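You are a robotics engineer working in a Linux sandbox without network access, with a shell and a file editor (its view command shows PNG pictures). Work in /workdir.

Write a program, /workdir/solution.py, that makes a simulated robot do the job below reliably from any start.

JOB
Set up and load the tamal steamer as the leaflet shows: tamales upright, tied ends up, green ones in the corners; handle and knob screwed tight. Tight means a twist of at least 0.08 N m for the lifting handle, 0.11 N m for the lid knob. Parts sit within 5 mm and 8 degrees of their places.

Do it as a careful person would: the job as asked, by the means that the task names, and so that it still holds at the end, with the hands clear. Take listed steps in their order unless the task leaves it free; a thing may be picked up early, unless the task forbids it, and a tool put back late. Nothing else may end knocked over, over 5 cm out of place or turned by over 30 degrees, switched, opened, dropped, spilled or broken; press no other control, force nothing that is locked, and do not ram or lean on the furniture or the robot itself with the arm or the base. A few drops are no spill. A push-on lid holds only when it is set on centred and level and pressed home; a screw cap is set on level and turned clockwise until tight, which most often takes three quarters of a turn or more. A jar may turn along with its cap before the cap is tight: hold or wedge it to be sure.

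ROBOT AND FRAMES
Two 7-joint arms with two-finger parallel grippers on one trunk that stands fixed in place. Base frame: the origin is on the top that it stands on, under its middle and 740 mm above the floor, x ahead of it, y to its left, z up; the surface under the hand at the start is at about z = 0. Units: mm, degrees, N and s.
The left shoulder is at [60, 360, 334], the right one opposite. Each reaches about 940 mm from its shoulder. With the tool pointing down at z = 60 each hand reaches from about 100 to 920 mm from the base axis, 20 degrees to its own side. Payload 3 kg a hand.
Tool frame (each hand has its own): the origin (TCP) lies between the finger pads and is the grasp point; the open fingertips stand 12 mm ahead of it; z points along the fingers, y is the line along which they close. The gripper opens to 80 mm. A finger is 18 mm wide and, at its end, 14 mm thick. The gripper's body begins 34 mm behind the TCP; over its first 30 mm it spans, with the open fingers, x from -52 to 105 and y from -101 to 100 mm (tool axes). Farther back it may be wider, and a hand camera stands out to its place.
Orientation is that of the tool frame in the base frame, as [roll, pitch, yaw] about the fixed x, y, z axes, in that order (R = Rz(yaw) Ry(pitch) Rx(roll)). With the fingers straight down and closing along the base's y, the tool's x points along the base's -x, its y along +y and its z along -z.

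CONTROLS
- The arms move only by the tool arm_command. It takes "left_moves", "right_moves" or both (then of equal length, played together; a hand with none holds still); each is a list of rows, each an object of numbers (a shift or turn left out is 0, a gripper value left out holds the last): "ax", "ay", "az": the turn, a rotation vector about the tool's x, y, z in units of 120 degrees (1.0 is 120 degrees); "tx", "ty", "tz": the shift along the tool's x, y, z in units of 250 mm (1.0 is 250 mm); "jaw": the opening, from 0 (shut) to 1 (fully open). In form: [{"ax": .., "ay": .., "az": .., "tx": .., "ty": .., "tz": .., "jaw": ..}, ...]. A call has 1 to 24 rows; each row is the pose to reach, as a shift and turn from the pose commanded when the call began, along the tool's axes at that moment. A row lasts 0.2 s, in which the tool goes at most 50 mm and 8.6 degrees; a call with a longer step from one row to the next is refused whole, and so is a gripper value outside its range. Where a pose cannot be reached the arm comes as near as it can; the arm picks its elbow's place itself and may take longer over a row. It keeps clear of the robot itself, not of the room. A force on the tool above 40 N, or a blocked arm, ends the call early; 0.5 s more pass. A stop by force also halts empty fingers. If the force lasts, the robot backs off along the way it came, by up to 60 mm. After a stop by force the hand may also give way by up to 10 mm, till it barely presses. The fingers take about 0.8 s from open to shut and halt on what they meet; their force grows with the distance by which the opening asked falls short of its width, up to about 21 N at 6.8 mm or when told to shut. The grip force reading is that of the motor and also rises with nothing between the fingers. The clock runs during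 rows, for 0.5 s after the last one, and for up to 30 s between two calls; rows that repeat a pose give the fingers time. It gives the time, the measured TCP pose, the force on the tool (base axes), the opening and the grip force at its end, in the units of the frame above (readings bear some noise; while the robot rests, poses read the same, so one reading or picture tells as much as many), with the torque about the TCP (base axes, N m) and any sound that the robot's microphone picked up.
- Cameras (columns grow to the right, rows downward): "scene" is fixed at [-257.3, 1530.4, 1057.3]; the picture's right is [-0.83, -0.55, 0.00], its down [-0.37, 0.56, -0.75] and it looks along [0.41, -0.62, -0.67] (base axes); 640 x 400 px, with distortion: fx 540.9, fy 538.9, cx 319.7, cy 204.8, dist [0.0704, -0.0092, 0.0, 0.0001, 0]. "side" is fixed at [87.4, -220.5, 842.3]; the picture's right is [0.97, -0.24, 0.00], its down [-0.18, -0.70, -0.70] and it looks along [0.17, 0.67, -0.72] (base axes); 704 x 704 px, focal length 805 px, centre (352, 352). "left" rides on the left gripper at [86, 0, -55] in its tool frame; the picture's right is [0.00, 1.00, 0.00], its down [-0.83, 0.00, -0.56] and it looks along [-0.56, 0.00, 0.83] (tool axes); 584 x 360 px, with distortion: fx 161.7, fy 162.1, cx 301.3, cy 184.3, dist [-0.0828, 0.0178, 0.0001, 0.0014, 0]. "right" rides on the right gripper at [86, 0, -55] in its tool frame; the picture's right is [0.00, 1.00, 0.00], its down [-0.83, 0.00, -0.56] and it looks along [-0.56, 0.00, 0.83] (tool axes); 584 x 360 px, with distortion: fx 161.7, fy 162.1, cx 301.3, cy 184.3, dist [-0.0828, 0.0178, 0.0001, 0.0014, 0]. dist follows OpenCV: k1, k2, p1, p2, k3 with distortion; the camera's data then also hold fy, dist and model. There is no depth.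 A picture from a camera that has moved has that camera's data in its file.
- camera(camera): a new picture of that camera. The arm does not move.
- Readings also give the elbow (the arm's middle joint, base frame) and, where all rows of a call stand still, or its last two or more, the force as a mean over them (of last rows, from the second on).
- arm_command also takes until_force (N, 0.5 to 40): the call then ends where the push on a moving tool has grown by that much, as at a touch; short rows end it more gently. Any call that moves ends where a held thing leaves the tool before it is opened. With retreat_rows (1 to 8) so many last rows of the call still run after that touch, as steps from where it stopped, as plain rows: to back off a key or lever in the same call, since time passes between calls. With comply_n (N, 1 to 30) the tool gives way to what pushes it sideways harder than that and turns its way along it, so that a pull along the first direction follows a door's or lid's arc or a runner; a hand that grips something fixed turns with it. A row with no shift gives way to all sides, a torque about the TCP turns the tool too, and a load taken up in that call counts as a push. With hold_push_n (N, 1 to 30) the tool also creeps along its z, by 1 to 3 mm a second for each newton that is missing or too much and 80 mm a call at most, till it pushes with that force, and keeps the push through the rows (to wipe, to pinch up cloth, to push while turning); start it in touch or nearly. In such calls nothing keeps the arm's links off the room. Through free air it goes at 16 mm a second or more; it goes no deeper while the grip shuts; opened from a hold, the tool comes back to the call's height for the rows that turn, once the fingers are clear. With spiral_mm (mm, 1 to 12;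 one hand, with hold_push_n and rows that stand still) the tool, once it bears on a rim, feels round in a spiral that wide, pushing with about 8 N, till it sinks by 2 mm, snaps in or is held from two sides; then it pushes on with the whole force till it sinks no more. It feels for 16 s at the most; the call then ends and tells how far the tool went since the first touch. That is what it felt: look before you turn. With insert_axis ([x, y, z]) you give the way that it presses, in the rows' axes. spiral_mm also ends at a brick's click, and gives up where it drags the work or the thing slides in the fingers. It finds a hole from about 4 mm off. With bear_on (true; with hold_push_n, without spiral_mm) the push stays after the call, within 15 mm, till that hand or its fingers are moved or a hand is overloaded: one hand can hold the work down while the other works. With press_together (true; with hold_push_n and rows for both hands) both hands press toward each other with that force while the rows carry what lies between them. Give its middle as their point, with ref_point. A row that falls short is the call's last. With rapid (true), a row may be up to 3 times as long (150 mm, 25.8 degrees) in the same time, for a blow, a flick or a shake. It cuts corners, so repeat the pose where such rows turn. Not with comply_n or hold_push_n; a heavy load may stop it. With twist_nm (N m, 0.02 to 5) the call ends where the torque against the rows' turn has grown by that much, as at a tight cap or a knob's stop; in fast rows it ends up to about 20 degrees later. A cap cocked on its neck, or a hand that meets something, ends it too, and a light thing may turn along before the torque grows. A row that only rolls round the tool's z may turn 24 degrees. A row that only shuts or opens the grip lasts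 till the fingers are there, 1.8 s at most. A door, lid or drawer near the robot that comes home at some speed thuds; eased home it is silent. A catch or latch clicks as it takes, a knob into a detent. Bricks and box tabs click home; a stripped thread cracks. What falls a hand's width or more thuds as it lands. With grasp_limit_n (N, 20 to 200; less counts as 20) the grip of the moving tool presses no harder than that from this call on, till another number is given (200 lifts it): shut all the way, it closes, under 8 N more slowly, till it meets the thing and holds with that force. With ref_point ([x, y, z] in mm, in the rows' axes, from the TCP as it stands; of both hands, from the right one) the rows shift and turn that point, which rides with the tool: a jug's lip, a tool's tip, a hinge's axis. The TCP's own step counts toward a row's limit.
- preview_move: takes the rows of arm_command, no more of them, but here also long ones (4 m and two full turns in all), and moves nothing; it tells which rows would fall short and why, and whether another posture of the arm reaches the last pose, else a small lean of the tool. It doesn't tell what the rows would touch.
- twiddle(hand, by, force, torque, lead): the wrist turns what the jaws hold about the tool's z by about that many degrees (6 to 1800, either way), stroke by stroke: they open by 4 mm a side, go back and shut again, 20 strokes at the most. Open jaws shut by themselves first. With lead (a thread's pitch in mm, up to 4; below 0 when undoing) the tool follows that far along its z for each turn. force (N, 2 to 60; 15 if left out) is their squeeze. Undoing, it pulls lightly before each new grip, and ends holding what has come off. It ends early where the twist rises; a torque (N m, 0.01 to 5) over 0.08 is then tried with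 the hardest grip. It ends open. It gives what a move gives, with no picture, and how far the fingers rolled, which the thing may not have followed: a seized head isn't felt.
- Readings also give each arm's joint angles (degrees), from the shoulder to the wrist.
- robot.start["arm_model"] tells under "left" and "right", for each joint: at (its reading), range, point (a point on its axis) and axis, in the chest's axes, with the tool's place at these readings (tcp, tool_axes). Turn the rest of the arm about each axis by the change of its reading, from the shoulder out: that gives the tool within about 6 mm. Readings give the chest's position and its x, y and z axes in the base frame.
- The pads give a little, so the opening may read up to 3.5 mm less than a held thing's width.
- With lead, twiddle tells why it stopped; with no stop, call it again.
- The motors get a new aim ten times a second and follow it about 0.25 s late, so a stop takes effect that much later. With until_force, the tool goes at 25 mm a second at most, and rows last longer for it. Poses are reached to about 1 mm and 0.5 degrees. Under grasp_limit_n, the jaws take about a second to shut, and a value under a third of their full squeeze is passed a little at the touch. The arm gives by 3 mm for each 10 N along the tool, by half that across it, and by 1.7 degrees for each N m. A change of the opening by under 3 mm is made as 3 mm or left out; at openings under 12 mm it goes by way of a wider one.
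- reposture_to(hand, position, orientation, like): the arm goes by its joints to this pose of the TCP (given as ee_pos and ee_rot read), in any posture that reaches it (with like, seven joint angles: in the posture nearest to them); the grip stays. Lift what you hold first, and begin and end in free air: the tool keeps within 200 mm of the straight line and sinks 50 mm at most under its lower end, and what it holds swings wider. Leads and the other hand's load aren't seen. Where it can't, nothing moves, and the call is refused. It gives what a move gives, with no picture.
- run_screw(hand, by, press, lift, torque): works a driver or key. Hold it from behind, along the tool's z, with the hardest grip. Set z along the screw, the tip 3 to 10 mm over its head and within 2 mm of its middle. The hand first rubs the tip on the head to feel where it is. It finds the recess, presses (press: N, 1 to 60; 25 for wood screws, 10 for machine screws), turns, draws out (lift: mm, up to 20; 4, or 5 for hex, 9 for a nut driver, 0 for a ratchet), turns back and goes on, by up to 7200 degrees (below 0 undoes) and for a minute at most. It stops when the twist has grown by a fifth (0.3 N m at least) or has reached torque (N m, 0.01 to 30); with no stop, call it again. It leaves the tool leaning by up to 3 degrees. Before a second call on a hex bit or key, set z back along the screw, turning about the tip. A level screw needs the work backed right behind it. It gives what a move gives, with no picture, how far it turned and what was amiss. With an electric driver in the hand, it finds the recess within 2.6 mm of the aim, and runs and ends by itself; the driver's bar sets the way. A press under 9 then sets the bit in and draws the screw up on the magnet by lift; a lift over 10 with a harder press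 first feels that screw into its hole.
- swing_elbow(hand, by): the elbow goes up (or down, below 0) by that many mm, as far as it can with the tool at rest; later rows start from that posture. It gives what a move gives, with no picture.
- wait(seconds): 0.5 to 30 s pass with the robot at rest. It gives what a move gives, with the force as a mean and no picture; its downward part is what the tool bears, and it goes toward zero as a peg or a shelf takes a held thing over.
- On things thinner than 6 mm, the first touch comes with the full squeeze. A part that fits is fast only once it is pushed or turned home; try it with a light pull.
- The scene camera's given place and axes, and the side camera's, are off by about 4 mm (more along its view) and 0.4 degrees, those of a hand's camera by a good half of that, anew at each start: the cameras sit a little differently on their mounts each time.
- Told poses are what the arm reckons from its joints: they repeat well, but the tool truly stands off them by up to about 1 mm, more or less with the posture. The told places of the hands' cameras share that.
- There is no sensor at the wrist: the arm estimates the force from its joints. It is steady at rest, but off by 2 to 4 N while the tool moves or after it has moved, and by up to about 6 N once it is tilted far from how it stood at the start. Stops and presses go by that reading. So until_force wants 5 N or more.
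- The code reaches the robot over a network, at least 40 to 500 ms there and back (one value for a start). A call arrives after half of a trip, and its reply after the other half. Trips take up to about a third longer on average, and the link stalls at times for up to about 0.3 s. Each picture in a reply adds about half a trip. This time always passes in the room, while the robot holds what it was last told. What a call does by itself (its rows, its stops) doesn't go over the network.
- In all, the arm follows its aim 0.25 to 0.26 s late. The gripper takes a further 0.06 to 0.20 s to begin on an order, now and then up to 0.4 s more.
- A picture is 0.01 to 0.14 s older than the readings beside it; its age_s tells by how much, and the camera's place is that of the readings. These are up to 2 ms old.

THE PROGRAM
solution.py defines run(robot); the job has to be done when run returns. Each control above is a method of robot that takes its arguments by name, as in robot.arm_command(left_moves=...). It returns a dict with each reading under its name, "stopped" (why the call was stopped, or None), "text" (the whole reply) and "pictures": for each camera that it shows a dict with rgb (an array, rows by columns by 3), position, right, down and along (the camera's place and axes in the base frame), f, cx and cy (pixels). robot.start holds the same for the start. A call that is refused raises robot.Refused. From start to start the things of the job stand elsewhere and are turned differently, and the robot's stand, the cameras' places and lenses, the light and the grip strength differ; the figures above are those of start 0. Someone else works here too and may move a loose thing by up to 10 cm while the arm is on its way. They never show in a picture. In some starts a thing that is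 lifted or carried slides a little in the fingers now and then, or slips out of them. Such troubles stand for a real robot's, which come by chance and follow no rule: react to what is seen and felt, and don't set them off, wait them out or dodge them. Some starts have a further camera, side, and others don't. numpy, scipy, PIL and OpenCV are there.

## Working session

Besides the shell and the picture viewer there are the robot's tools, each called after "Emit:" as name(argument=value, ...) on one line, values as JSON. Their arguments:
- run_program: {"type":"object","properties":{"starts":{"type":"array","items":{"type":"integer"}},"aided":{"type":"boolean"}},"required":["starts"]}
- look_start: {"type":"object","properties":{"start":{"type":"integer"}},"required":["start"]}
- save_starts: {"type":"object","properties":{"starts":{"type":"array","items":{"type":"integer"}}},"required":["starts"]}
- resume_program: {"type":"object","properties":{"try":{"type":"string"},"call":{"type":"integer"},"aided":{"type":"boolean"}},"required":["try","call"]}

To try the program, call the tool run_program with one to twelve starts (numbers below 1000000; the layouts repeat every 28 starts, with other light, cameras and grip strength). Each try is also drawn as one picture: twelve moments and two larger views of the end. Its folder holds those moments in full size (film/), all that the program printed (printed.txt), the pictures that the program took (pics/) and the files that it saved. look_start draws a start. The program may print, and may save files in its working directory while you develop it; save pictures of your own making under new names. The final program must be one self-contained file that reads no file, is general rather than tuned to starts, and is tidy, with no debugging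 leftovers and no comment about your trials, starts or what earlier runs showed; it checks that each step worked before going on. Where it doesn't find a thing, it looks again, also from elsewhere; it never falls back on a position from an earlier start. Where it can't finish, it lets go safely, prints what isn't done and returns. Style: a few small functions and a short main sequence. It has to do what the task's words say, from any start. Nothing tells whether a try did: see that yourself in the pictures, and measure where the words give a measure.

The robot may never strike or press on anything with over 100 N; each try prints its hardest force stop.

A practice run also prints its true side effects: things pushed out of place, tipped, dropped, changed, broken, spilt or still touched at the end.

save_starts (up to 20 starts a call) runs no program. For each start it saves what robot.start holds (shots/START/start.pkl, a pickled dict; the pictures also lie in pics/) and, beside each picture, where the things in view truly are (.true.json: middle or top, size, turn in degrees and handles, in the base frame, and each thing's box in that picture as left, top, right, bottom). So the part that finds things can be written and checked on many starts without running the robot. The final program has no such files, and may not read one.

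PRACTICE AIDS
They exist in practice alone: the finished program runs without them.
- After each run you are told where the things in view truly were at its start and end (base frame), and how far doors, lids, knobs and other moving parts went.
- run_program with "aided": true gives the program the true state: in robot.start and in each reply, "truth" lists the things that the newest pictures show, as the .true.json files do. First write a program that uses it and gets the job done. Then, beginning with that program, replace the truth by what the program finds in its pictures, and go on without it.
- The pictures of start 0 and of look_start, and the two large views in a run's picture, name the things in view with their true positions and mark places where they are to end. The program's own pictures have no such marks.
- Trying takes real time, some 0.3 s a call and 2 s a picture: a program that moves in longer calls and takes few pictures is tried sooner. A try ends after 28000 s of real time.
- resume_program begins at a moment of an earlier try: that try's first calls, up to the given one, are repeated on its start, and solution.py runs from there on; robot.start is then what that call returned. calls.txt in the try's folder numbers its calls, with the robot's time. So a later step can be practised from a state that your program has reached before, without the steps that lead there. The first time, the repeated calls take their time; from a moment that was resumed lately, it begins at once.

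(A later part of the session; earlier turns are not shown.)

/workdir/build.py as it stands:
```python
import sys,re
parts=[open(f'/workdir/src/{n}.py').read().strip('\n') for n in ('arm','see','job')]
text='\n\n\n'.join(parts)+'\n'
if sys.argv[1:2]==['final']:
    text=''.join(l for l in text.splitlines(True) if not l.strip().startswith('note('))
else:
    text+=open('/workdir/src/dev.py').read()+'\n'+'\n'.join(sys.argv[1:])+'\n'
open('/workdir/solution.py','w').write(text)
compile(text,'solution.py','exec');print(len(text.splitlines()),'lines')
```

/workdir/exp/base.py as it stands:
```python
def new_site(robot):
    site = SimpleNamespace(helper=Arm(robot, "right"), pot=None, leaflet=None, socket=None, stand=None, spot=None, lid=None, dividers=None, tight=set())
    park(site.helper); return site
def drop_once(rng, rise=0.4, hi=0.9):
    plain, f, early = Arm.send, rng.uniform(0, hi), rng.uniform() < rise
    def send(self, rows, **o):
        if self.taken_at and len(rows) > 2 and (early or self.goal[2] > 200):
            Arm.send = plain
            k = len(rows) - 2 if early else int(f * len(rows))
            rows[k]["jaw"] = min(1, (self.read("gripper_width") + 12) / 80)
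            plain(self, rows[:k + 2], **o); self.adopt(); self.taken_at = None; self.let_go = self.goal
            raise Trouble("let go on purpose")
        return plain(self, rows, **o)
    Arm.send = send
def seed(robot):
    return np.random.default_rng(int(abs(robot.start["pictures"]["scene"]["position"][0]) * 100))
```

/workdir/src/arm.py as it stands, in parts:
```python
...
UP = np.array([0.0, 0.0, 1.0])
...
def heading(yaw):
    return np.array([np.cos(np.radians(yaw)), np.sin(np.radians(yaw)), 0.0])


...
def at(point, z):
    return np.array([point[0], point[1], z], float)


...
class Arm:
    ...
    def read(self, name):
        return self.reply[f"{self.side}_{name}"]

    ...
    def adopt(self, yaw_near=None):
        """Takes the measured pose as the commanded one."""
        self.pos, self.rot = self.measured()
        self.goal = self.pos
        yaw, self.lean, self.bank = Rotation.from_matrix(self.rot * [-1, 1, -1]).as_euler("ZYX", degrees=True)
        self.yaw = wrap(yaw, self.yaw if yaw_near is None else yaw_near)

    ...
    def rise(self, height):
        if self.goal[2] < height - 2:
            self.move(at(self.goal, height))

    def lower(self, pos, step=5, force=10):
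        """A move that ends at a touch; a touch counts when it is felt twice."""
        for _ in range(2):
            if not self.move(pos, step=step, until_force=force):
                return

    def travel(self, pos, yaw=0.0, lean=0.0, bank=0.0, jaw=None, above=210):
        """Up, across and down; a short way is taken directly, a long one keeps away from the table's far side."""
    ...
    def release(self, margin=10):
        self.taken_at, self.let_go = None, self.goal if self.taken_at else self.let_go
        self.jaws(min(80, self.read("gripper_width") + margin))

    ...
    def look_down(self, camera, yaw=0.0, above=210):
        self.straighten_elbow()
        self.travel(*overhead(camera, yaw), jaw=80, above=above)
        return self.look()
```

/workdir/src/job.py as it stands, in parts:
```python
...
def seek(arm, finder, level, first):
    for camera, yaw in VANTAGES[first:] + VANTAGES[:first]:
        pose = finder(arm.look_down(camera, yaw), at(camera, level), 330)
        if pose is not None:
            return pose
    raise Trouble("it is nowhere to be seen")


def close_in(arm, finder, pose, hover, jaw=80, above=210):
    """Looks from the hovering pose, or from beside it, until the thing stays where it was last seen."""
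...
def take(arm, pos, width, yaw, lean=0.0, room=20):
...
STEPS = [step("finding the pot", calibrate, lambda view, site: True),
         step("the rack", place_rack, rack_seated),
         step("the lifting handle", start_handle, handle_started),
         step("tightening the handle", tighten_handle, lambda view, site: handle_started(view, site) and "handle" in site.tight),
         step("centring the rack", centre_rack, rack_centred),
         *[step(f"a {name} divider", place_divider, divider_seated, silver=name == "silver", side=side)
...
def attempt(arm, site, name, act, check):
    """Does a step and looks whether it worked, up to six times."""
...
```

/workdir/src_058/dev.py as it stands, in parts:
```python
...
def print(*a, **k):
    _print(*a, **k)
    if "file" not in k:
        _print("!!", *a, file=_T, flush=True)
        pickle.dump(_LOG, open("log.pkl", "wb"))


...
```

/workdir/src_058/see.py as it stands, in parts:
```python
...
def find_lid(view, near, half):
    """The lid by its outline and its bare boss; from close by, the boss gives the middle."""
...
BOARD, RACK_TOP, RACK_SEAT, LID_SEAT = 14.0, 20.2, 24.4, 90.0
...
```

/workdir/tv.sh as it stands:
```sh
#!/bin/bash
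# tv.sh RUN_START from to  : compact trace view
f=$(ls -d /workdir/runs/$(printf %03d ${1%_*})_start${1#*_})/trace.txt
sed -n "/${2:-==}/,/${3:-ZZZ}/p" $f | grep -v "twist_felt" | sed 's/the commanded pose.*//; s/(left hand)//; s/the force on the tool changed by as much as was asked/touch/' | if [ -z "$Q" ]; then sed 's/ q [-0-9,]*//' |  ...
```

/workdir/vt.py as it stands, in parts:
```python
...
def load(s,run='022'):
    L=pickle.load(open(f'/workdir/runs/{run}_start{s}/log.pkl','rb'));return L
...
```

```bash
cd /workdir; ./tv.sh 59_100 "== the lid" "== the knob" | cut -c1-170; echo; ./tv.sh 58_9 "stray .581" "== the knob" | cut -c1-170
```

```text
== the lid {}
1438 l straighten_elbow<look_down n3 341.1,602.8,270.4 y90 l34 F -1.2,0.9,-3.3 T 0.02 w 79.9 0.1
   look 141
   look 142
   # close [493.33, 955.19, 0.0, 0.0]
1454 l jaws<take n1 492.0,955.1,125.8 y-0 l-0 F -0.9,0.3,-1.1 T 0.0 w 25.0 0.2
1457 l lower<reach_round n5 493.2,955.4,71.1 y-0 l-0 F -2.1,1.5,-0.2 T 0.08 w 25.0 0.0
1458 l jaws<take n1 493.1,955.4,71.4 y-0 l-0 F -2.5,1.3,-0.1 T 0.05 w 5.3 27.9
1467 l lower<seat n17 341.8,547.0,173.6 y0 l0 F -1.0,1.3,-3.9 T -0.02 w 5.0 27.5 stopped in row 15 : touch; 
1468 l lower<seat n5 341.6,547.4,170.6 y0 l0 F -0.5,1.9,-3.7 T -0.01 w 5.0 27.9 stopped in row 3 : touch; 
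1469 l seat<place_lid n1 341.2,547.2,210.2 y0 l0 F -1.7,1.5,-4.0 T -0.1 w 5.0 27.5
1474 l lower<seat n17 340.1,547.4,171.6 y0 l-0 F 0.7,2.8,-1.3 T 0.01 w 5.0 28.0 stopped in row 15 : touch; 
1475 l lower<seat n4 339.6,547.9,171.6 y0 l-0 F 0.1,1.8,-2.8 T -0.06 w 5.0 28.0 stopped in row 2 : touch; 
1476 l seat<place_lid n1 338.9,546.9,209.6 y0 l0 F -0.5,1.2,-4.6 T 0.01 w 5.0 28.5
1481 l lower<seat n17 342.5,547.4,171.6 y-0 l0 F -0.7,0.9,-3.4 T 0.06 w 5.0 28.1 stopped in row 15 : touch; 
1482 l lower<seat n4 342.4,547.5,171.6 y-0 l0 F -0.7,0.8,-3.3 T 0.05 w 5.0 28.0 stopped in row 2 : touch; 
1483 l seat<place_lid n1 342.7,546.9,209.9 y-0 l0 F -1.0,1.2,-4.4 T -0.15 w 5.0 27.5
1488 l lower<seat n17 341.3,546.5,171.4 y0 l0 F -1.1,0.4,-1.8 T -0.06 w 5.0 27.8 stopped in row 15 : touch; 
1490 l lower<seat n4 341.3,546.7,171.1 y0 l0 F -1.4,0.7,-2.5 T -0.09 w 5.0 28.3 stopped in row 2 : touch; 
1491 l seat<place_lid n1 341.2,545.7,209.9 y0 l0 F -0.4,1.3,-4.3 T -0.14 w 5.0 27.9
1496 l lower<seat n17 340.8,548.4,170.8 y0 l-0 F -0.4,0.9,-3.3 T 0.19 w 5.0 28.2 stopped in row 16 : touch; 
1497 l lower<seat n4 340.9,548.5,170.9 y0 l-0 F -0.8,0.8,-3.6 T 0.11 w 5.0 27.7 stopped in row 2 : touch; 
1498 l seat<place_lid n1 340.4,548.2,210.1 y0 l-0 F 0.0,1.1,-4.4 T -0.13 w 5.0 27.8
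1502 l lower<seat n17 338.7,546.5,171.3 y-0 l0 F -1.7,1.5,-2.8 T -0.08 w 5.0 28.3 stopped in row 15 : touch; 
1504 l lower<seat n4 338.9,546.5,171.3 y-0 l0 F -2.3,3.1,-1.9 T -0.15 w 5.0 28.1 stopped in row 2 : touch; 
1505 l seat<place_lid n1 338.5,545.7,209.6 y-0 l0 F -1.6,1.2,-3.5 T -0.04 w 5.0 28.1
1510 l lower<seat n17 339.2,548.4,166.1 y0 l-0 F -1.0,0.5,-2.8 T 0.05 w 5.0 27.7 stopped in row 17 : touch; 
1511 l lower<seat n3 339.3,548.5,166.1 y0 l-0 F -0.9,0.8,-2.8 T -0.01 w 5.0 27.7 stopped in row 3 : touch; 
1512 l seat<place_lid n2 339.0,548.3,209.8 y0 l-0 F -0.9,1.3,-5.1 T -0.07 w 5.0 28.3
1517 l lower<seat n17 342.8,546.6,172.3 y-0 l-0 F -2.3,1.9,-2.9 T -0.08 w 5.0 28.2 stopped in row 15 : touch; 
1519 l lower<seat n5 342.3,546.5,171.8 y-0 l-0 F -1.5,3.1,-3.0 T -0.02 w 5.0 27.6 stopped in row 3 : touch; 
1520 l seat<place_lid n1 342.8,545.4,209.3 y-0 l-0 F -1.1,0.8,-3.5 T -0.18 w 5.0 27.6
1525 l lower<seat n17 343.5,548.9,171.9 y0 l-0 F -0.9,0.7,-3.8 T 0.14 w 5.0 28.1 stopped in row 16 : touch; 
1526 l lower<seat n4 343.7,549.2,171.9 y0 l-0 F -0.8,0.5,-3.9 T 0.1 w 5.0 27.3 stopped in row 2 : touch; 
1527 l seat<place_lid n1 342.9,548.8,209.9 y0 l-0 F -1.7,1.2,-5.3 T -0.12 w 5.0 27.8
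1532 l lower<seat n17 337.7,547.2,167.9 y-0 l-0 F 1.6,2.1,-3.0 T 0.03 w 5.0 28.5 stopped in row 17 : touch; 
1533 l lower<seat n3 337.8,547.5,167.0 y-0 l-0 F 1.1,1.8,-2.3 T -0.09 w 5.0 28.0 stopped in row 3 : touch; 
1534 l seat<place_lid n2 335.6,546.9,209.8 y-0 l-0 F -1.8,0.9,-5.2 T -0.11 w 5.0 27.9
1539 l lower<seat n17 344.7,547.4,172.6 y0 l0 F -2.3,0.4,-3.4 T -0.02 w 5.0 28.3 stopped in row 15 : touch; 
1540 l lower<seat n5 344.7,547.4,172.6 y0 l0 F -2.1,0.3,-3.5 T -0.05 w 5.0 27.7 stopped in row 2 : touch; 
1542 l seat<place_lid n1 344.4,547.1,209.7 y0 l-0 F -0.8,0.2,-5.6 T -0.36 w 5.0 28.0
1545 l lower<seat n17 336.8,545.8,183.4 y-0 l0 F 0.2,1.0,-0.8 T -0.02 w 0.0 22.3 stopped in row 10 : the held thing left the tool; 
!! Trouble with the lid: it slipped out of the fingers.
   # 
1546 l jaws<release n1 336.7,545.8,183.3 y-0 l-0 F 0.3,1.0,-0.4 T -0.01 w 10.1 0.0
1547 l recover n2 336.7,545.6,235.4 y-0 l-0 F -0.7,1.3,-2.0 T -0.18 w 10.1 0.0
   look 143
   # pot None
   # lid [339.81, 546.15, 90.0, 0.0]
== the knob {}

   # stray [581.38, 94.94, 1.08, -5.66, -0.0, -0.2] 2.38 8
   look 134
   # close [581.65, 95.14, 0.0, 0.0]
965 l jaws<take n1 581.5,94.8,124.9 y0 l-0 F -1.3,0.1,-0.4 T 0.11 w 25.0 0.0
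968 l lower<reach_round n5 582.0,94.8,71.5 y0 l-0 F -1.0,-0.1,0.7 T 0.18 w 25.0 0.0
969 l jaws<take n1 582.0,94.8,71.7 y0 l-0 F -1.1,-0.2,0.9 T 0.19 w 5.1 28.0
979 l lower<seat n17 368.6,575.4,167.7 y0 l-0 F -0.1,1.5,-2.1 T 0.14 w 5.1 28.5 stopped in row 17 : touch; 
980 l lower<seat n3 368.8,575.6,167.7 y0 l-0 F 0.3,0.7,-1.6 T 0.1 w 5.1 28.1 stopped in row 3 : touch; 
981 l seat<place_lid n2 368.3,575.2,210.0 y0 l-0 F -1.0,-0.3,-3.3 T 0.01 w 5.1 27.5
986 l lower<seat n17 367.8,575.2,172.3 y0 l-0 F 1.9,-1.1,-1.7 T 0.08 w 5.1 28.2 stopped in row 15 : touch; 
987 l lower<seat n5 367.5,575.1,172.3 y0 l-0 F 1.9,-1.5,-0.6 T -0.03 w 5.1 28.1 stopped in row 3 : touch; 
988 l seat<place_lid n1 365.6,574.6,209.3 y0 l-0 F -1.4,-0.5,-2.2 T -0.02 w 5.1 28.0
992 l lower<seat n17 369.3,574.9,173.3 y0 l0 F -1.3,0.6,-1.4 T 0.08 w 5.1 27.4 stopped in row 14 : touch; 
993 l lower<seat n5 369.4,574.9,173.3 y0 l0 F 0.4,0.7,-0.9 T 0.15 w 5.1 28.3 stopped in row 2 : touch; 
994 l seat<place_lid n1 369.9,574.7,209.9 y0 l0 F -0.9,0.6,-3.0 T -0.08 w 5.1 28.2
998 l lower<seat n17 369.1,573.5,172.3 y0 l-0 F 1.0,1.8,-0.5 T 0.03 w 5.1 27.8 stopped in row 15 : touch; 
1000 l lower<seat n5 369.1,573.9,172.0 y0 l-0 F 1.4,0.3,-2.1 T -0.05 w 5.1 28.2 stopped in row 3 : touch; 
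1000 l seat<place_lid n1 368.7,573.6,210.3 y0 l-0 F 0.3,0.8,-2.3 T -0.18 w 5.1 28.2
1005 l lower<seat n17 369.0,575.9,172.6 y0 l-0 F -1.4,-0.8,-1.4 T 0.14 w 5.1 27.7 stopped in row 15 : touch; 
1006 l lower<seat n5 368.8,575.8,172.7 y0 l-0 F -0.2,-0.6,-2.0 T 0.11 w 5.1 28.2 stopped in row 3 : touch; 
1008 l seat<place_lid n1 369.4,576.4,210.3 y0 l-0 F 0.0,0.6,-0.7 T 0.05 w 5.1 28.2
1013 l lower<seat n17 366.8,573.9,167.3 y0 l-0 F 1.4,0.8,-1.1 T 0.14 w 5.1 28.0 stopped in row 17 : touch; 
1014 l lower<seat n3 366.8,573.9,167.2 y0 l-0 F 0.6,0.5,-1.2 T 0.07 w 5.1 28.1 stopped in row 3 : touch; 
1015 l seat<place_lid n2 365.7,574.0,209.9 y0 l-0 F -0.2,0.3,-3.1 T -0.08 w 5.1 28.5
1020 l lower<seat n17 366.7,575.8,174.2 y0 l0 F -0.6,0.0,-2.2 T 0.14 w 5.1 27.7 stopped in row 14 : touch; 
1021 l lower<seat n5 366.5,575.8,173.1 y-0 l0 F 0.4,0.5,-0.5 T -0.02 w 5.1 27.9 stopped in row 3 : touch; 
1022 l seat<place_lid n1 365.9,576.1,209.9 y0 l0 F -0.4,0.7,-1.3 T -0.12 w 5.1 27.7
1026 l lower<seat n17 370.5,574.7,172.1 y0 l-0 F -0.2,0.1,-1.5 T 0.12 w 5.1 28.1 stopped in row 15 : touch; 
1027 l lower<seat n5 370.6,574.5,172.1 y0 l-0 F 1.2,-1.4,-2.7 T 0.0 w 5.1 28.5 stopped in row 3 : touch; 
1028 l seat<place_lid n1 370.2,573.8,210.0 y0 l-0 F -0.2,1.5,-2.6 T -0.01 w 5.1 27.9
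1032 l lower<seat n17 370.4,576.6,172.4 y0 l0 F 0.7,-0.6,-2.1 T 0.11 w 5.1 28.0 stopped in row 15 : touch; 
1034 l lower<seat n5 370.6,576.8,172.3 y0 l0 F 0.5,-1.6,-2.5 T 0.06 w 5.1 27.8 stopped in row 3 : touch; 
1034 l seat<place_lid n1 370.5,577.2,209.3 y0 l0 F -1.1,-0.4,-2.9 T 0.07 w 5.1 28.2
1039 l lower<seat n17 365.2,574.4,172.4 y0 l-0 F 1.1,-0.2,-1.0 T 0.11 w 5.1 27.7 stopped in row 15 : touch; 
1040 l lower<seat n5 364.5,574.5,172.1 y0 l-0 F 0.8,-0.5,-1.6 T -0.01 w 5.1 28.0 stopped in row 3 : touch; 
1041 l seat<place_lid n1 364.7,574.9,209.7 y0 l-0 F -0.5,0.0,-3.9 T -0.19 w 5.1 28.0
1045 l lower<seat n17 372.2,575.9,172.3 y0 l0 F -0.8,-0.1,-1.2 T 0.1 w 5.1 27.9 stopped in row 15 : touch; 
1046 l lower<seat n5 372.1,575.9,172.3 y0 l0 F -0.4,0.1,-0.5 T 0.08 w 5.1 27.6 stopped in row 2 : touch; 
1047 l seat<place_lid n1 372.2,575.2,210.0 y0 l0 F -0.6,0.3,-0.7 T -0.17 w 5.1 27.8
1052 l lower<seat n17 365.7,574.1,167.8 y0 l-1 F 0.8,0.0,-1.2 T 0.02 w 5.1 28.0 stopped in row 17 : touch; 
1053 l lower<seat n3 365.4,574.2,166.8 y0 l-0 F 0.2,-1.2,-2.5 T -0.03 w 5.1 28.1 stopped in row 3 : touch; 
1054 l seat<place_lid n2 364.3,574.6,209.8 y0 l-0 F -1.0,-2.1,-2.2 T 0.01 w 5.1 28.3
1059 l lower<seat n17 365.4,575.1,171.8 y0 l-0 F -0.1,-2.1,-0.8 T 0.15 w 5.1 28.6 stopped in row 15 : touch; 
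1060 l lower<seat n4 365.2,575.5,172.1 y0 l-0 F -1.0,-0.8,-2.2 T 0.05 w 5.1 28.0 stopped in row 2 : touch; 
1060 l seat<place_lid n1 364.6,576.4,210.5 y0 l-0 F -0.3,-0.1,-2.3 T -0.01 w 5.1 28.4
1065 l lower<seat n17 372.0,574.5,172.4 y0 l-0 F -0.9,-0.8,-2.4 T 0.19 w 5.1 27.8 stopped in row 15 : touch; 
1066 l lower<seat n5 371.3,574.3,171.4 y0 l-0 F 0.0,-1.9,-2.1 T 0.18 w 5.1 27.6 stopped in row 3 : touch; 
1067 l seat<place_lid n1 371.9,573.9,210.4 y0 l-0 F -0.9,-0.4,-2.8 T 0.03 w 5.1 28.0
1071 l lower<seat n17 372.8,576.1,171.4 y0 l-0 F -1.2,0.1,-1.5 T 0.03 w 5.1 27.5 stopped in row 15 : touch; 
1073 l lower<seat n4 373.1,576.1,171.3 y0 l-0 F -0.4,-2.1,-0.4 T -0.04 w 5.1 27.6 stopped in row 2 : touch; 
1073 l seat<place_lid n1 372.7,576.5,209.8 y0 l0 F -0.2,0.1,-1.8 T -0.05 w 5.1 28.1
1078 l lower<seat n17 363.5,575.7,169.0 y-0 l-0 F 0.5,-0.1,-2.0 T 0.01 w 5.1 28.3 stopped in row 16 : touch; 
1079 l lower<seat n4 362.7,575.4,168.5 y-0 l-0 F 1.1,-0.3,-2.2 T 0.09 w 5.1 27.7 stopped in row 3 : touch; 
1080 l seat<place_lid n2 362.0,575.4,210.9 y-0 l0 F -0.4,0.7,-0.3 T -0.04 w 0.0 15.3
!! Trouble with the lid: it slipped out of the fingers.
1082 l jaws<release n1 365.1,574.7,210.0 y-0 l0 F -0.6,1.0,0.6 T -0.06 w 9.9 0.0
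1083 l recover n1 364.7,574.5,235.0 y-0 l-0 F -0.3,0.5,0.0 T -0.06 w 9.9 0.2
   look 135
   # pot None
   # lid [365.31, 575.23, 90.0, 0.0]
== the knob {}
   # stray [581.12, 95.82, 24.77, 6.01, 31.87, -2.94] 0.59 8
   # pick [581.12, 95.82, 24.77] [-167.88, -20.0, 0.0] 54.5
   # lay [580.02, 94.79, 23.06] [-25.0, 12.0, 0.0]
1385 l lower<lay_aside n16 580.7,95.6,23.1 y-168 l-20 F 0.5,1.6,1.9 T 0.27 w 54.1 0.1
1387 l jaws<lay_aside n1 580.6,95.7,22.9 y-168 l-20 F 2.2,1.4,2.1 T 0.24 w 0.0 13.4
1388 l jaws<release n1 580.6,95.7,22.9 y-168 l-20 F 2.2,1.5,2.2 T 0.23 w 22.1 0.1
1389 l lay_aside<retrieve n1 590.8,97.8,50.8 y-168 l-20 F 0.1,0.9,0.3 T 0.11 w 22.1 0.1
1390 l lay_aside<retrieve n3 589.9,98.0,150.2 y-168 l-20 F -0.2,-0.6,-0.3 T -0.01 w 22.1 0.1
   look 185
   look 186
   look 187
   look 188
   look 189
   look 190
   look 191
   look 192
   # stray [595.31, 154.3, 22.76, -60.79, -13.95, -14.21] 0.6 8
   look 193
   look 194
   look 195
   look 196
   look 197
   look 198
   look 199
   look 200
   # stray [597.58, 153.8, 25.08, -48.08, 17.19, -30.86] 0.58 8
   # pick [597.58, 153.8, 25.08] [0.01, 15.0, -9.0] 54.5
   # lay [580.11, 94.75, 23.14] [-25.0, -18.0, 0.0]
1446 l lower<lay_aside n16 597.6,153.2,23.4 y-0 l15 F -0.7,-0.3,1.0 T 0.17 w 54.1 0.1
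1448 l jaws<lay_aside n1 597.6,153.3,23.3 y-0 l15 F -0.8,-0.3,0.9 T 0.17 w 32.6 27.3
1450 l lay_aside<retrieve n11 596.7,153.2,84.6 y-0 l15 F -0.9,-0.7,0.5 T -0.12 w 32.6 27.4
1459 l lower<lay_aside n14 580.6,94.0,25.7 y-25 l-18 F -0.3,-1.1,1.9 T 0.18 w 32.6 28.1 stopped in row 12 : touch; 
1461 l lower<lay_aside n5 580.7,94.1,25.7 y-25 l-18 F -1.0,-1.1,2.1 T 0.14 w 32.6 28.1 stopped in row 3 : touch; 
1462 l jaws<release n1 580.6,94.1,25.6 y-25 l-18 F -1.1,-1.2,1.6 T 0.13 w 54.4 0.0
1463 l lay_aside<retrieve n1 571.8,98.2,53.5 y-25 l-18 F -0.8,-2.0,0.1 T 0.13 w 54.4 0.0
1464 l lay_aside<retrieve n3 571.3,98.9,150.2 y-25 l-18 F -0.5,-2.6,1.2 T -0.02 w 54.4 0.0
   look 201
   look 202
   look 203
   look 204
   look 205
   look 206
   look 207
   look 208
   # stray [559.8, 83.65, 19.77, -19.53, 39.45, 57.15] 0.51 8
   # pick [559.8, 83.65, 19.77] [-85.94, 45.0, 0.0] 54.5
   # lay [579.83, 94.65, 23.25] [-25.0, -21.0, 0.0]
1498 l lower<lay_aside n16 559.4,84.9,18.4 y-86 l45 F 1.1,-0.8,1.5 T 0.36 w 54.1 0.0
1499 l jaws<lay_aside n1 559.3,84.8,18.2 y-86 l45 F 1.1,-0.7,1.5 T 0.36 w 28.2 27.6
1502 l lay_aside<retrieve n11 559.4,84.7,79.3 y-86 l45 F -0.1,-0.8,-1.5 T 0.15 w 28.2 28.6
1512 l lower<lay_aside n14 580.0,94.7,20.5 y-25 l-21 F -0.6,-0.5,1.5 T 0.06 w 28.2 28.1 stopped in row 14 : touch; 
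1513 l lower<lay_aside n3 580.1,94.6,20.5 y-25 l-21 F -0.2,-0.4,0.0 T -0.05 w 28.2 28.1 stopped in row 3 : touch; 
1514 l jaws<release n1 580.1,94.6,20.5 y-25 l-21 F -0.3,-0.3,-0.3 T -0.06 w 49.9 0.1
1514 l lay_aside<retrieve n1 569.9,99.8,48.1 y-25 l-21 F 0.1,-1.7,0.3 T -0.04 w 49.9 0.1
1516 l lay_aside<retrieve n3 570.1,98.9,150.3 y-25 l-21 F -2.1,-0.8,-0.8 T -0.02 w 49.9 0.1
!! Trouble with the knob: it could not be picked up.
1517 l jaws<release n1 570.2,98.8,150.2 y-25 l-21 F -2.1,-0.7,-0.8 T -0.02 w 60.2 0.0
1518 l recover n3 570.5,98.9,235.1 y-25 l-21 F 0.3,-0.9,0.2 T -0.08 w 60.2 0.1
   look 209
   # pot None
   # knob None
1525 l straighten_elbow<look_down n1 354.5,612.9,270.7 y90 l34 F -1.1,0.7,-0.3 T -0.07 w 80.0 0.1
   look 210
   look 211
   look 212
   look 213
   look 214
   look 215
   look 216
   look 217
   # stray [564.17, 90.0, 17.39, -23.72, -3.65, 92.17] 0.67 8
   # pick [564.17, 90.0, 17.39] [-115.17, 45.0, 0.0] 54.5
   # lay [581.93, 94.11, 24.99] [-25.0, -33.0, 0.0]
1565 l lower<lay_aside n16 565.1,91.8,16.0 y-115 l45 F -0.6,-1.2,2.4 T 0.19 w 54.1 0.2
1566 l jaws<lay_aside n1 564.9,91.6,15.6 y-115 l45 F -0.6,-0.7,1.8 T 0.19 w 32.6 27.5
1569 l lay_aside<retrieve n11 565.0,91.2,77.3 y-115 l45 F 0.2,-0.2,-0.1 T 0.17 w 32.6 27.7
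1580 l lower<lay_aside n14 581.8,94.0,22.1 y-25 l-33 F -1.8,-1.7,3.1 T 0.22 w 32.6 28.4 stopped in row 13 : touch; 
1581 l lower<lay_aside n3 581.8,94.0,22.0 y-25 l-33 F -1.3,-1.2,2.7 T 0.19 w 32.6 28.0 stopped in row 3 : touch; 
1582 l jaws<release n1 581.7,94.0,21.9 y-25 l-33 F -1.0,-1.0,2.2 T 0.18 w 54.4 0.0
1583 l lay_aside<retrieve n1 567.1,101.4,47.2 y-25 l-33 F -0.6,-1.1,-0.1 T -0.13 w 54.4 0.1
1585 l lay_aside<retrieve n3 566.8,100.3,149.2 y-25 l-33 F -0.2,-1.7,-0.1 T 0.05 w 54.4 0.0
   look 218
1592 l straighten_elbow<look_down n3 624.4,57.5,269.8 y-150 l34 F 0.2,-2.1,0.6 T 0.11 w 80.0 0.1
   look 219
1599 l straighten_elbow<look_down n3 583.8,143.4,270.4 y-150 l34 F -0.1,-2.7,-0.1 T 0.19 w 80.0 0.0
   look 220
   look 221
   look 222
   look 223
   look 224
   look 225
   # stray [571.08, 97.97, 23.72, 28.03, 5.54, -30.23] 0.58 8
   # pick [571.08, 97.97, 23.72] [-72.14, -20.0, 0.0] 54.5
   # lay [580.15, 94.62, 23.25] [-25.0, 12.0, 0.0]
1628 l lower<lay_aside n16 571.5,97.4,21.9 y-72 l-20 F -0.9,0.1,3.5 T 0.06 w 54.1 0.0
1629 l jaws<lay_aside n1 571.6,97.4,22.1 y-72 l-20 F -0.8,0.0,3.6 T 0.05 w 32.6 28.0
1632 l lay_aside<retrieve n11 571.4,97.1,83.6 y-72 l-20 F -1.0,-0.7,1.1 T -0.09 w 32.6 28.3
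1641 l lower<lay_aside n14 580.6,94.2,24.8 y-25 l12 F -0.2,0.5,2.6 T 0.09 w 32.6 27.7 stopped in row 13 : touch; 
1642 l lower<lay_aside n4 580.7,94.1,24.8 y-25 l12 F 0.5,0.8,0.6 T 0.16 w 32.6 28.5 stopped in row 2 : touch; 
1643 l jaws<release n1 580.7,94.1,24.7 y-25 l12 F 0.4,0.8,0.3 T 0.16 w 54.4 0.1
1644 l lay_aside<retrieve n1 585.6,91.9,54.1 y-25 l12 F -0.2,-0.3,0.5 T -0.1 w 54.4 0.0
1645 l lay_aside<retrieve n3 585.7,92.3,150.1 y-25 l12 F 0.2,0.2,0.1 T -0.06 w 54.4 0.0
   look 226
   look 227
   look 228
   look 229
   look 230
   look 231
   look 232
   look 233
   # stray [599.16, 79.84, 16.93, 69.81, -41.83, 98.27] 0.73 8
   # pick [584.73, 83.61, 18.54] [-192.46, -20.0, -9.0] 43.4
   # lay [586.0, 91.95, 16.45] [-25.0, -3.0, 0.0]
1683 l lower<lay_aside n16 584.7,82.8,20.1 y168 l-20 F 1.1,0.1,1.3 T 0.35 w 43.5 0.0 stopped in row 16 : touch; 
1684 l lower<lay_aside n2 584.8,83.0,19.9 y168 l-20 F 0.1,0.6,2.3 T 0.34 w 43.5 0.1 stopped in row 2 : touch; 
1686 l jaws<lay_aside n1 584.8,82.8,20.3 y168 l-20 F -0.2,0.4,2.8 T 0.34 w 21.1 27.7
1688 l lay_aside<retrieve n10 585.3,83.4,78.7 y168 l-20 F 1.6,0.3,-0.5 T 0.04 w 21.1 28.0
!! Trouble with the knob: it slipped out of the fingers.
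1698 l jaws<release n1 585.9,91.8,75.6 y-25 l-3 F -0.3,-0.4,1.7 T 0.05 w 9.9 0.0
1700 l recover n4 586.0,92.4,234.6 y-25 l-3 F -0.2,-1.5,1.8 T 0.06 w 9.9 0.0
   look 234
   # pot None
   # knob None
1708 l straighten_elbow<look_down n1 374.6,601.1,270.3 y90 l34 F -0.4,-1.0,1.2 T -0.08 w 79.7 0.0
   look 235
   look 236
!! Trouble with the knob: the arm fell short of a pose.
1721 l jaws<release n1 213.8,295.1,220.4 y-5 l26 F 1.6,2.0,-1.6 T 0.27 w 79.7 0.0
1721 l recover n1 213.4,294.8,235.3 y-5 l26 F 0.2,0.4,1.4 T 0.06 w 79.7 0.1
   look 237
   # pot None
   # knob None
   look 238
1738 l straighten_elbow<look_down n3 629.7,53.6,270.3 y-150 l34 F 0.4,-1.7,0.9 T 0.02 w 79.7 0.0
   look 239
1744 l straighten_elbow<look_down n3 589.1,140.5,270.3 y-150 l34 F 0.7,-2.8,-0.1 T 0.19 w 79.7 0.1
   look 240
   look 241
   look 242
   look 243
   look 244
   look 245
   # stray [765.28, 211.67, 13.91, -28.37, -37.64, 291.15] 0.18 8
   look 246
1774 l straighten_elbow<look_down n3 465.5,603.9,269.5 y-90 l34 F 0.6,0.7,0.0 T 0.12 w 79.7 0.1
   look 247
   look 248
   look 249
   look 250
   look 251
1790 l straighten_elbow<look_down n3 405.4,572.5,269.7 y-0 l34 F 0.7,2.1,2.6 T 0.1 w 79.7 0.2
   look 252
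   # stray [484.14, 537.93, 28.12, -98.29, -17.44, 15.83] 0.16 7
   look 253
   look 254
   look 255
   look 256
   look 257
   look 258
   look 259
   look 260
   # stray [400.81, 680.13, 19.6, 22.45, -32.18, 39.19] 0.06 8
   look 261
   look 262
   look 263
   look 264
   look 265
   look 266
   look 267
   # stray [466.93, 555.56, 78.26, -94.76, -32.03, 83.66] 0.19 7
   look 268
1852 l straighten_elbow<look_down n3 623.7,57.3,270.2 y-150 l34 F -0.7,-1.9,-0.9 T 0.1 w 79.7 0.0
   look 269
1858 l straighten_elbow<look_down n3 583.0,143.9,270.0 y-150 l34 F -0.3,-1.1,0.1 T -0.04 w 79.7 0.2
   look 270
   look 271
   look 272
   look 273
   look 274
   look 275
   # stray [764.2, 200.39, 15.49, 29.56, -32.97, 425.87] 0.19 8
   look 276
1886 l straighten_elbow<look_down n3 375.2,700.0,270.3 y-0 l34 F 0.8,1.1,0.6 T 0.02 w 79.7 0.0
   look 277
   look 278
   look 279
   look 280
   look 281
   look 282
   look 283
   # stray [253.76, 552.13, 84.65, -72.48, -21.91, 87.02] 0.13 8
   look 284
   look 285
   look 286
   look 287
1918 l straighten_elbow<look_down n3 100.9,891.3,269.6 y-90 l34 F 2.9,1.2,1.7 T 0.32 w 79.7 0.1
   look 288
   look 289
   look 290
   # stray [260.61, 1114.21, 32.68, 71.58, -47.18, -51.33] 0.1 7
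   look 291
   look 292
   look 293
   look 294
   look 295
   look 296
   look 297
   # stray [433.97, 1085.51, 62.8, -36.84, 33.88, -2.66] 0.09 7
   look 298
   look 299
   look 300
1960 l straighten_elbow<look_down n3 461.0,652.7,270.7 y-90 l34 F 1.0,-0.6,0.1 T 0.08 w 79.7 0.1
   look 301
1968 l straighten_elbow<look_down n3 460.5,556.8,270.4 y-90 l34 F 2.4,0.2,0.8 T 0.27 w 79.7 0.1
   look 302
1974 l straighten_elbow<look_down n3 470.0,534.5,270.5 y-150 l34 F -0.1,-2.2,1.0 T 0.19 w 79.7 0.1
   look 303
   look 304
   # stray [468.75, 564.2, 34.06, 64.83, 24.12, -0.23] 0.15 7
   look 305
   look 306
   look 307
   look 308
   look 309
   look 310
   look 311
   look 312
   # stray [362.63, 357.92, 29.24, -41.69, -20.22, 8.15] 0.13 8
!! Trouble with the knob: it is nowhere to be seen.
2011 l jaws<release n1 405.8,299.6,146.6 y-0 l34 F 0.8,2.6,1.6 T 0.46 w 79.7 0.0
2012 l recover n3 405.4,299.7,235.3 y0 l34 F 2.0,0.6,0.4 T 0.19 w 79.7 0.1
   look 313
   # pot None
   # knob None
   look 314
   look 315
!! Trouble with the knob: the arm fell short of a pose.
2027 l jaws<release n1 210.1,295.1,216.5 y-5 l26 F 2.4,1.7,1.7 T 0.18 w 79.7 0.1
2029 l recover n1 210.5,293.8,235.1 y-5 l26 F 0.5,3.0,0.2 T 0.27 w 79.7 0.1
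2030 l straighten_elbow<look_down n1 209.5,295.0,270.4 y-5 l26 F 1.7,1.7,0.9 T 0.12 w 79.7 0.0
   look 316
   # pot None
   # knob None
!! FAILED -2
```

View /workdir/runs/059_start100/film.png

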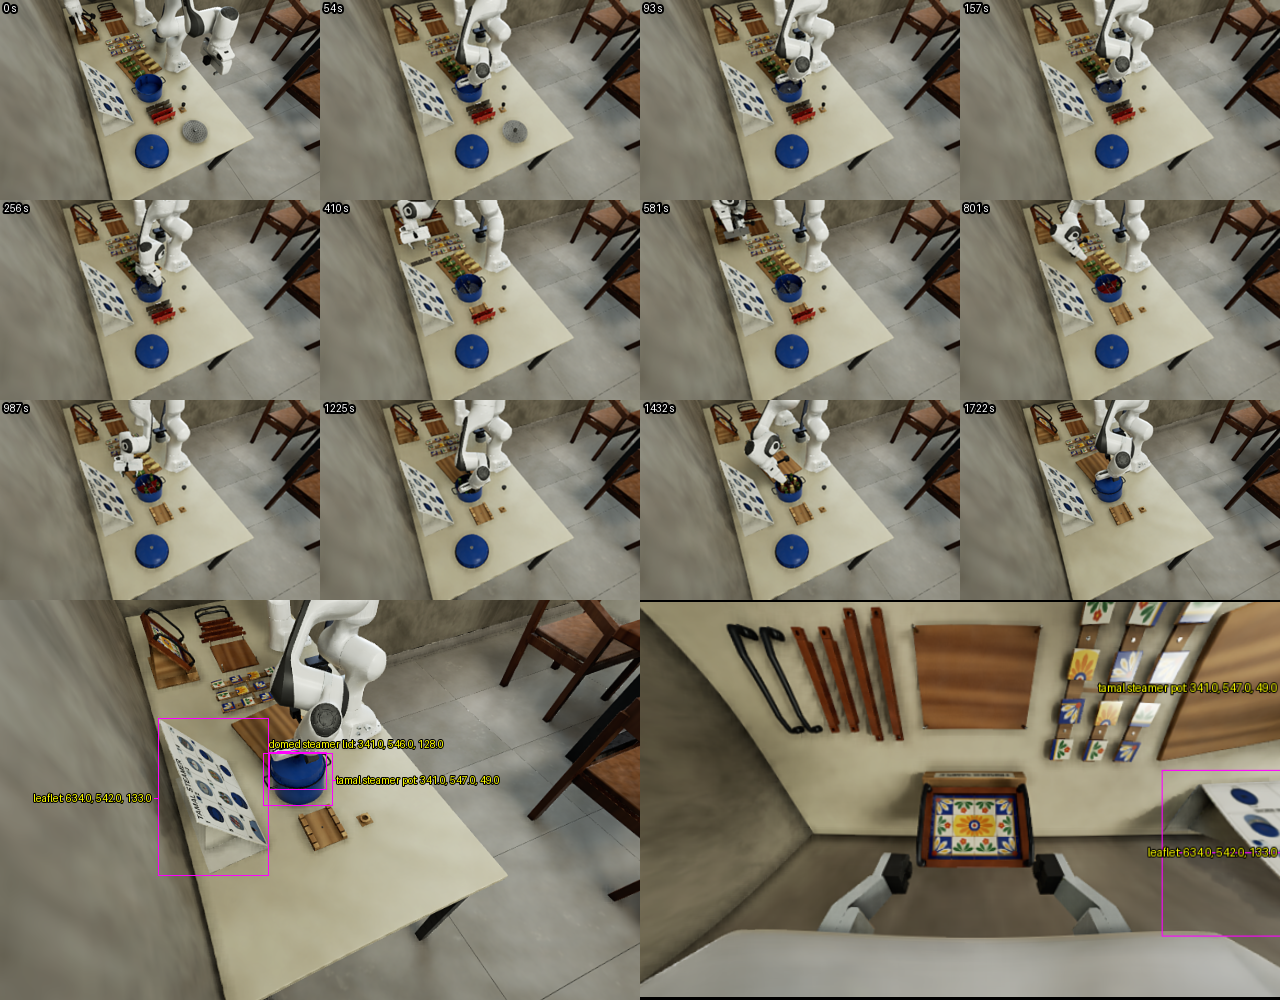

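```bash
cd /workdir && cat > q.py <<'EOF'
import glob,re
for d in sorted(glob.glob('runs/0[45]*_start*')):
    try: t=open(d+'/trace.txt').read()
    except: continue
    if '== the lid' not in t: continue
    s=t.split('== the lid')[1].split('== the knob')[0]
    z=[l.split()[4].split(',')[2] for l in s.split('\n') if 'lower<seat' in l]
    print(d[5:],' '.join(z[:7]),len(z),end=' | ')
EOF
python3 q.py; cat lay.py | head -30; ls runs/059_start100
```

```text
040_start1 161.5 161.5 2 | 043_start2 161.9 161.8 2 | 043_start7 161.7 161.7 2 | 045_start0 167.4 166.7 165.5 165.5 166.5 166.4 166.0 12 | 045_start27 162.2 162.1 2 | 045_start8 161.1 1 | 046_start57 161.8 161.8 2 | 046_start59  0 | 046_start60 167.5 167.7 167.2 166.1 167.5 167.5 166.2 24 | 046_start61 167.5 165.7 168.0 167.7 167.2 166.4 166.0 12 | 046_start65 161.2 161.1 2 | 046_start66 167.9 166.9 167.7 167.3 167.4 167.4 166.2 12 | 046_start67 161.4 161.4 2 | 046_start68 162.1 161.9 2 | 046_start69 162.8 162.8 2 | 046_start70 160.9 160.9 2 | 046_start71 161.5 161.5 2 | 048_start72 161.2 161.1 2 | 048_start73 161.2 161.2 2 | 048_start75 162.7 162.6 2 | 048_start76 162.2 162.2 2 | 048_start78 169.1 167.8 166.9 162.2 4 | 048_start80 160.7 1 | 048_start81 161.5 161.3 2 | 048_start82 161.8 161.6 2 | 058_start5 161.4 161.4 2 | 058_start9 167.7 167.7 172.3 172.3 173.3 173.3 172.3 32 | 059_start100 173.6 170.6 171.6 171.6 171.6 171.6 171.4 23 | 059_start101 160.8 1 | 059_start102 162.2 162.2 2 | 059_start103 161.4 1 | 059_start104 162.0 162.0 2 | 059_start105 162.0 162.0 2 | 059_start107 160.9 160.8 2 | 059_start109 161.0 1 | 059_start110 167.5 167.8 167.8 166.9 168.9 168.7 165.4 15 | 059_start111 161.5 161.5 2 | import json,glob,numpy as np
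def layout(s):
    L={}
    for f in glob.glob(f'/workdir/shots/{s}/pics/*.true.json'):
        d=json.load(open(f));d=d if isinstance(d,list) else d.get('things',d)
        for t in d: L[(t['name'],tuple(t['centre']))]=t
    return list(L.values())
def named(L,n): return sorted([t for t in L if n in t['name']],key=lambda t:t['centre'][1])
calls.txt
film
film.png
log.pkl
pics
printed.txt
solution.py
trace.txt
```

```bash
cd /workdir && cat > q.py <<'EOF'
import glob,re,pickle,numpy as np
np.set_printoptions(precision=1,suppress=True)
for d in sorted(glob.glob('runs/0[45]*_start*')):
    try: t=open(d+'/trace.txt').read()
    except: continue
    if '== the lid' not in t: continue
    a,s=t.split('== the lid')[:2]; s=s.split('== the knob')[0]
    L=[l.split() for l in s.split('\n') if 'lower<seat' in l]
    if not L: continue
    pot=np.array(eval(re.findall(r'# pot (\[.*\])',a)[-1]))[:2]
    lid=np.array(eval(re.findall(r'# close (\[.*\])',s)[-1]))[:2]
    g=[l.split() for l in s.split('\n') if 'jaws<take' in l][-1]
    f=re.findall(r'# lid (\[.*\])',s)
    out=f"{d[5:]:13s} n{len(L):2d} end-pot {np.array(eval(L[-1][4]))[:2]-pot} F {L[-1][8]} grip-lid {np.array(eval(g[4]))[:2]-lid} seen-pot {np.array(eval(f[-1]))[:2]-pot if f else ''}"
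    try:
        G=pickle.load(open(d+'/log.pkl','rb'))
        e=[e for e in G if e['step']=='the lid' and e['truth']]
        tl=[t for t in e[1]['truth'] if 'steamer lid' in t['name']][0]['centre'][:2]
        e0=[e for e in G if e['step']=='a corn tamal' and e['truth']][-1]
        tp=[t for t in e0['truth'] if 'pot' in t['name']][0]['centre'][:2]
        out+=f" lid-true {lid-tl} pot-true {pot-tp}"
    except Exception as x: pass
    print(out)
EOF
python3 q.py
```

```text
040_start1    n 2 end-pot [-0.2  0.2] F -0.5,-0.6,-3.2 grip-lid [-0.3  0.5] seen-pot [0.3 0.8] lid-true [-0.4  0.3] pot-true [1.  0.4]
043_start2    n 2 end-pot [0.2 0.2] F -1.2,0.0,3.3 grip-lid [0.3 2.4] seen-pot [0.6 0.4] lid-true [0.3 0.1] pot-true [0.5 0. ]
043_start7    n 2 end-pot [ 0.8 -0.2] F -0.3,0.5,-1.6 grip-lid [0.1 1.3] seen-pot [1.7 0.3]
045_start0    n12 end-pot [-1.8 -1.7] F 4.3,1.3,-1.1 grip-lid [0.1 0.3] seen-pot [-2.  -0.7] lid-true [-0.4  0.6] pot-true [0.9 1.3]
045_start27   n 2 end-pot [0.2 0.2] F 0.2,-0.3,1.2 grip-lid [-0.2 -0. ] seen-pot [ 0.3 -0.2] lid-true [-0.3 -2.4] pot-true [-0.4 -1.3]
045_start8    n 1 end-pot [-0.3  0.5] F -0.1,0.2,0.7 grip-lid [-0.6  0.2] seen-pot [0.6 0.5]
046_start57   n 2 end-pot [0.3 0.2] F 1.4,1.1,-3.2 grip-lid [-0.2 -0. ] seen-pot [ 1.3 -0.2] lid-true [-1.1 -0.9] pot-true [ 0.1 -0.6]
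046_start60   n24 end-pot [-3.5 -1.4] F 0.4,-1.1,0.4 grip-lid [-1.   0.1] seen-pot [-1.8 -0.4] lid-true [-1.8  0.6] pot-true [-0.1  0.9]
046_start61   n12 end-pot [-1.6 -1.2] F -0.7,-0.4,0.3 grip-lid [ 0.1 -0.4] seen-pot [-1.2 -0.1] lid-true [-1.2  1.6] pot-true [0.3 1.5]
046_start65   n 2 end-pot [ 0.4 -0.1] F 0.2,0.9,1.7 grip-lid [ 0.3 -0.2] seen-pot [ 0.8 -0.8] lid-true [-0.7 -1.3] pot-true [-1.  -0.7]
046_start66   n12 end-pot [-1.7 -1.1] F -1.0,0.4,-0.3 grip-lid [-0.5  0.1] seen-pot [-0.8 -0.2] lid-true [57.1  3.8] pot-true [-0.7  1.7]
046_start67   n 2 end-pot [-0.1  0.3] F -0.4,-1.4,-2.3 grip-lid [ 0.4 -0. ] seen-pot [0.3 0.7] lid-true [ 1.6 -1.2] pot-true [1.6 0.4]
046_start68   n 2 end-pot [0.7 0.7] F -0.4,0.2,3.8 grip-lid [0.1 0.3] seen-pot [ 0.4 -0.6] lid-true [0.3 0. ] pot-true [-0.3 -1.1]
046_start69   n 2 end-pot [0.4 0.5] F -0.3,0.6,-2.0 grip-lid [-0.1  0.2] seen-pot [1.5 0.3] lid-true [-0.4 -1.4] pot-true [ 0.3 -0.4]
046_start70   n 2 end-pot [ 0.1 -0.1] F 0.7,0.9,-0.9 grip-lid [-0.4 -0.2] seen-pot [0.2 0.1] lid-true [-2.2  1. ] pot-true [-1.5  1.3]
046_start71   n 2 end-pot [0.1 0.3] F 0.6,-2.2,3.5 grip-lid [-0.1  0.2] seen-pot [-0.4  1.1] lid-true [0.6 0.8] pot-true [0.7 1.4]
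048_start72   n 2 end-pot [ 0.3 -0.2] F -0.5,0.6,2.2 grip-lid [ 0.6 -0.1] seen-pot [ 0.6 -0.7] lid-true [-0.9 -0.5] pot-true [ 0.1 -0.3]
048_start73   n 2 end-pot [ 0.1 -0.2] F 0.6,1.7,1.2 grip-lid [-0.1  0.1] seen-pot [0.9 0.9] lid-true [-1.2  0.5] pot-true [-0.6  0.3]
048_start75   n 2 end-pot [ 0.3 -0.1] F 0.1,0.7,-6.1 grip-lid [0.1 0.2] seen-pot [ 1.1 -0.3] lid-true [-0.4 -1.2] pot-true [-0.3 -0.1]
048_start76   n 2 end-pot [ 0.8 -0.1] F -0.3,0.4,-2.3 grip-lid [-0.   0.8] seen-pot [ 0.7 -0.2]
048_start78   n 4 end-pot [-1.9  0. ] F 1.3,-0.3,-2.5 grip-lid [-0.5  0.1] seen-pot [-1.3 -0.9] lid-true [ 0.  -1.2] pot-true [-0.1 -0.8]
048_start80   n 1 end-pot [ 0.3 -0.4] F 0.7,0.8,-0.8 grip-lid [ 0.4 -0.4] seen-pot [-0.  -0.1] lid-true [0.4 0.2] pot-true [1. 1.]
048_start81   n 2 end-pot [0.9 0.3] F -1.0,1.1,-0.3 grip-lid [ 0.3 -0.5] seen-pot [1.4 0.4] lid-true [-1.8  0.4] pot-true [-1.4  0.1]
048_start82   n 2 end-pot [-0.4  0.1] F 3.0,1.0,0.0 grip-lid [0.1 0. ] seen-pot [0.4 1.1] lid-true [-2.8  0.7] pot-true [-1.9  0.7]
058_start5    n 2 end-pot [ 0.5 -0.2] F 2.5,-1.7,0.4 grip-lid [-0.  -0.3] seen-pot [ 0.7 -0.3]
058_start9    n32 end-pot [-5.9  0. ] F 1.1,-0.3,-2.2 grip-lid [ 0.4 -0.3] seen-pot [-3.3 -0.1]
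059_start100  n23 end-pot [-4.1 -1.6] F 0.2,1.0,-0.8 grip-lid [-0.2  0.2] seen-pot [-1.1 -1.2]
059_start101  n 1 end-pot [-1.   0.7] F -1.2,0.1,2.4 grip-lid [ 0.4 -0.1] seen-pot [-0.9 -0.5]
059_start102  n 2 end-pot [0.3 0.3] F 1.5,-1.8,-2.3 grip-lid [ 0.5 -0.5] seen-pot [-0.2  0. ]
059_start103  n 1 end-pot [-0.3  0.3] F -2.2,-0.8,-2.7 grip-lid [ 0.  -0.2] seen-pot [0.2 0.2]
059_start104  n 2 end-pot [0.1 0. ] F -0.6,-0.3,-1.5 grip-lid [0.2 0.2] seen-pot [ 0.9 -0.5]
059_start105  n 2 end-pot [0.5 0.1] F 1.3,2.1,3.3 grip-lid [0.5 0. ] seen-pot [ 1.4 -1. ]
059_start107  n 2 end-pot [0.1 0.2] F -1.3,-2.6,-0.6 grip-lid [0.3 0.1] seen-pot [0.  0.2]
059_start109  n 1 end-pot [0.  0.4] F -1.6,-0.1,1.0 grip-lid [ 0.1 -0.3] seen-pot [ 1.1 -0.4]
059_start110  n15 end-pot [ 1.6 -0.8] F -0.2,0.9,0.3 grip-lid [ 0.5 -0.2] seen-pot [1.8 0.4]
059_start111  n 2 end-pot [-0.1  0.6] F 1.0,-0.7,-1.5 grip-lid [ 0.6 -0.5] seen-pot [-0.  -0.5]
```

```bash
cd /workdir && cat > exp/e19.py <<'EOF'
def stud_top(arm, pos):
    arm.travel(at(pos, 196), 0, jaw=0, above=196)
    arm.lower(at(pos, 170), step=3, force=6)
    z = arm.goal[2]; arm.rise(200); return z
def _run(robot):
    arm = Arm(robot, "left"); site = new_site(robot); rng = seed(robot)
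    for k in (0, 1): attempt(arm, site, *STEPS[k])
    lid = close_in(arm, find_lid, seek(arm, find_lid, 0, 0), lambda pose: (at(pose, 125), 0), 60)
    z = 71.5
    for k, (r, a) in enumerate([(0, 0), (2.5, 0), (2.5, 90), (4, 180), (4, 270), (3, 45), (3, 225), (5, 135)]):
        take(arm, at(lid, z), 5.2, 0)
        aim = at(site.pot, 158) + r * heading(a)
        arm.travel(aim + 30 * UP, 0, above=210 if k == 0 else 180)
        arm.lower(aim, step=3, force=6)
        z0 = arm.goal[2]
        arm.send([{}], hold_push_n=10, spiral_mm=8); txt = [l for l in arm.reply["text"].split("\n") if not l.startswith(("left", "right", "chest", "clock"))]
        arm.adopt(); p1 = arm.goal - at(aim, 0)
        arm.release(16); arm.rise(200)
        top = stud_top(arm, site.pot)
        view = arm.look_down(at(site.pot, 330), 90)
        lid = find_lid(view, at(site.pot, LID_SEAT), 30)
        print(r, a, "touch", z0, "after", p1.round(1), "top", top, "lid", (lid - site.pot).round(1)[:2], " ".join(txt)[:150])
        z = top - 18.5
        if top < 182: site.pot[:2] = lid[:2]
EOF
python3 build.py "$(cat exp/base.py exp/e19.py)"
```

```text
1512 lines
```

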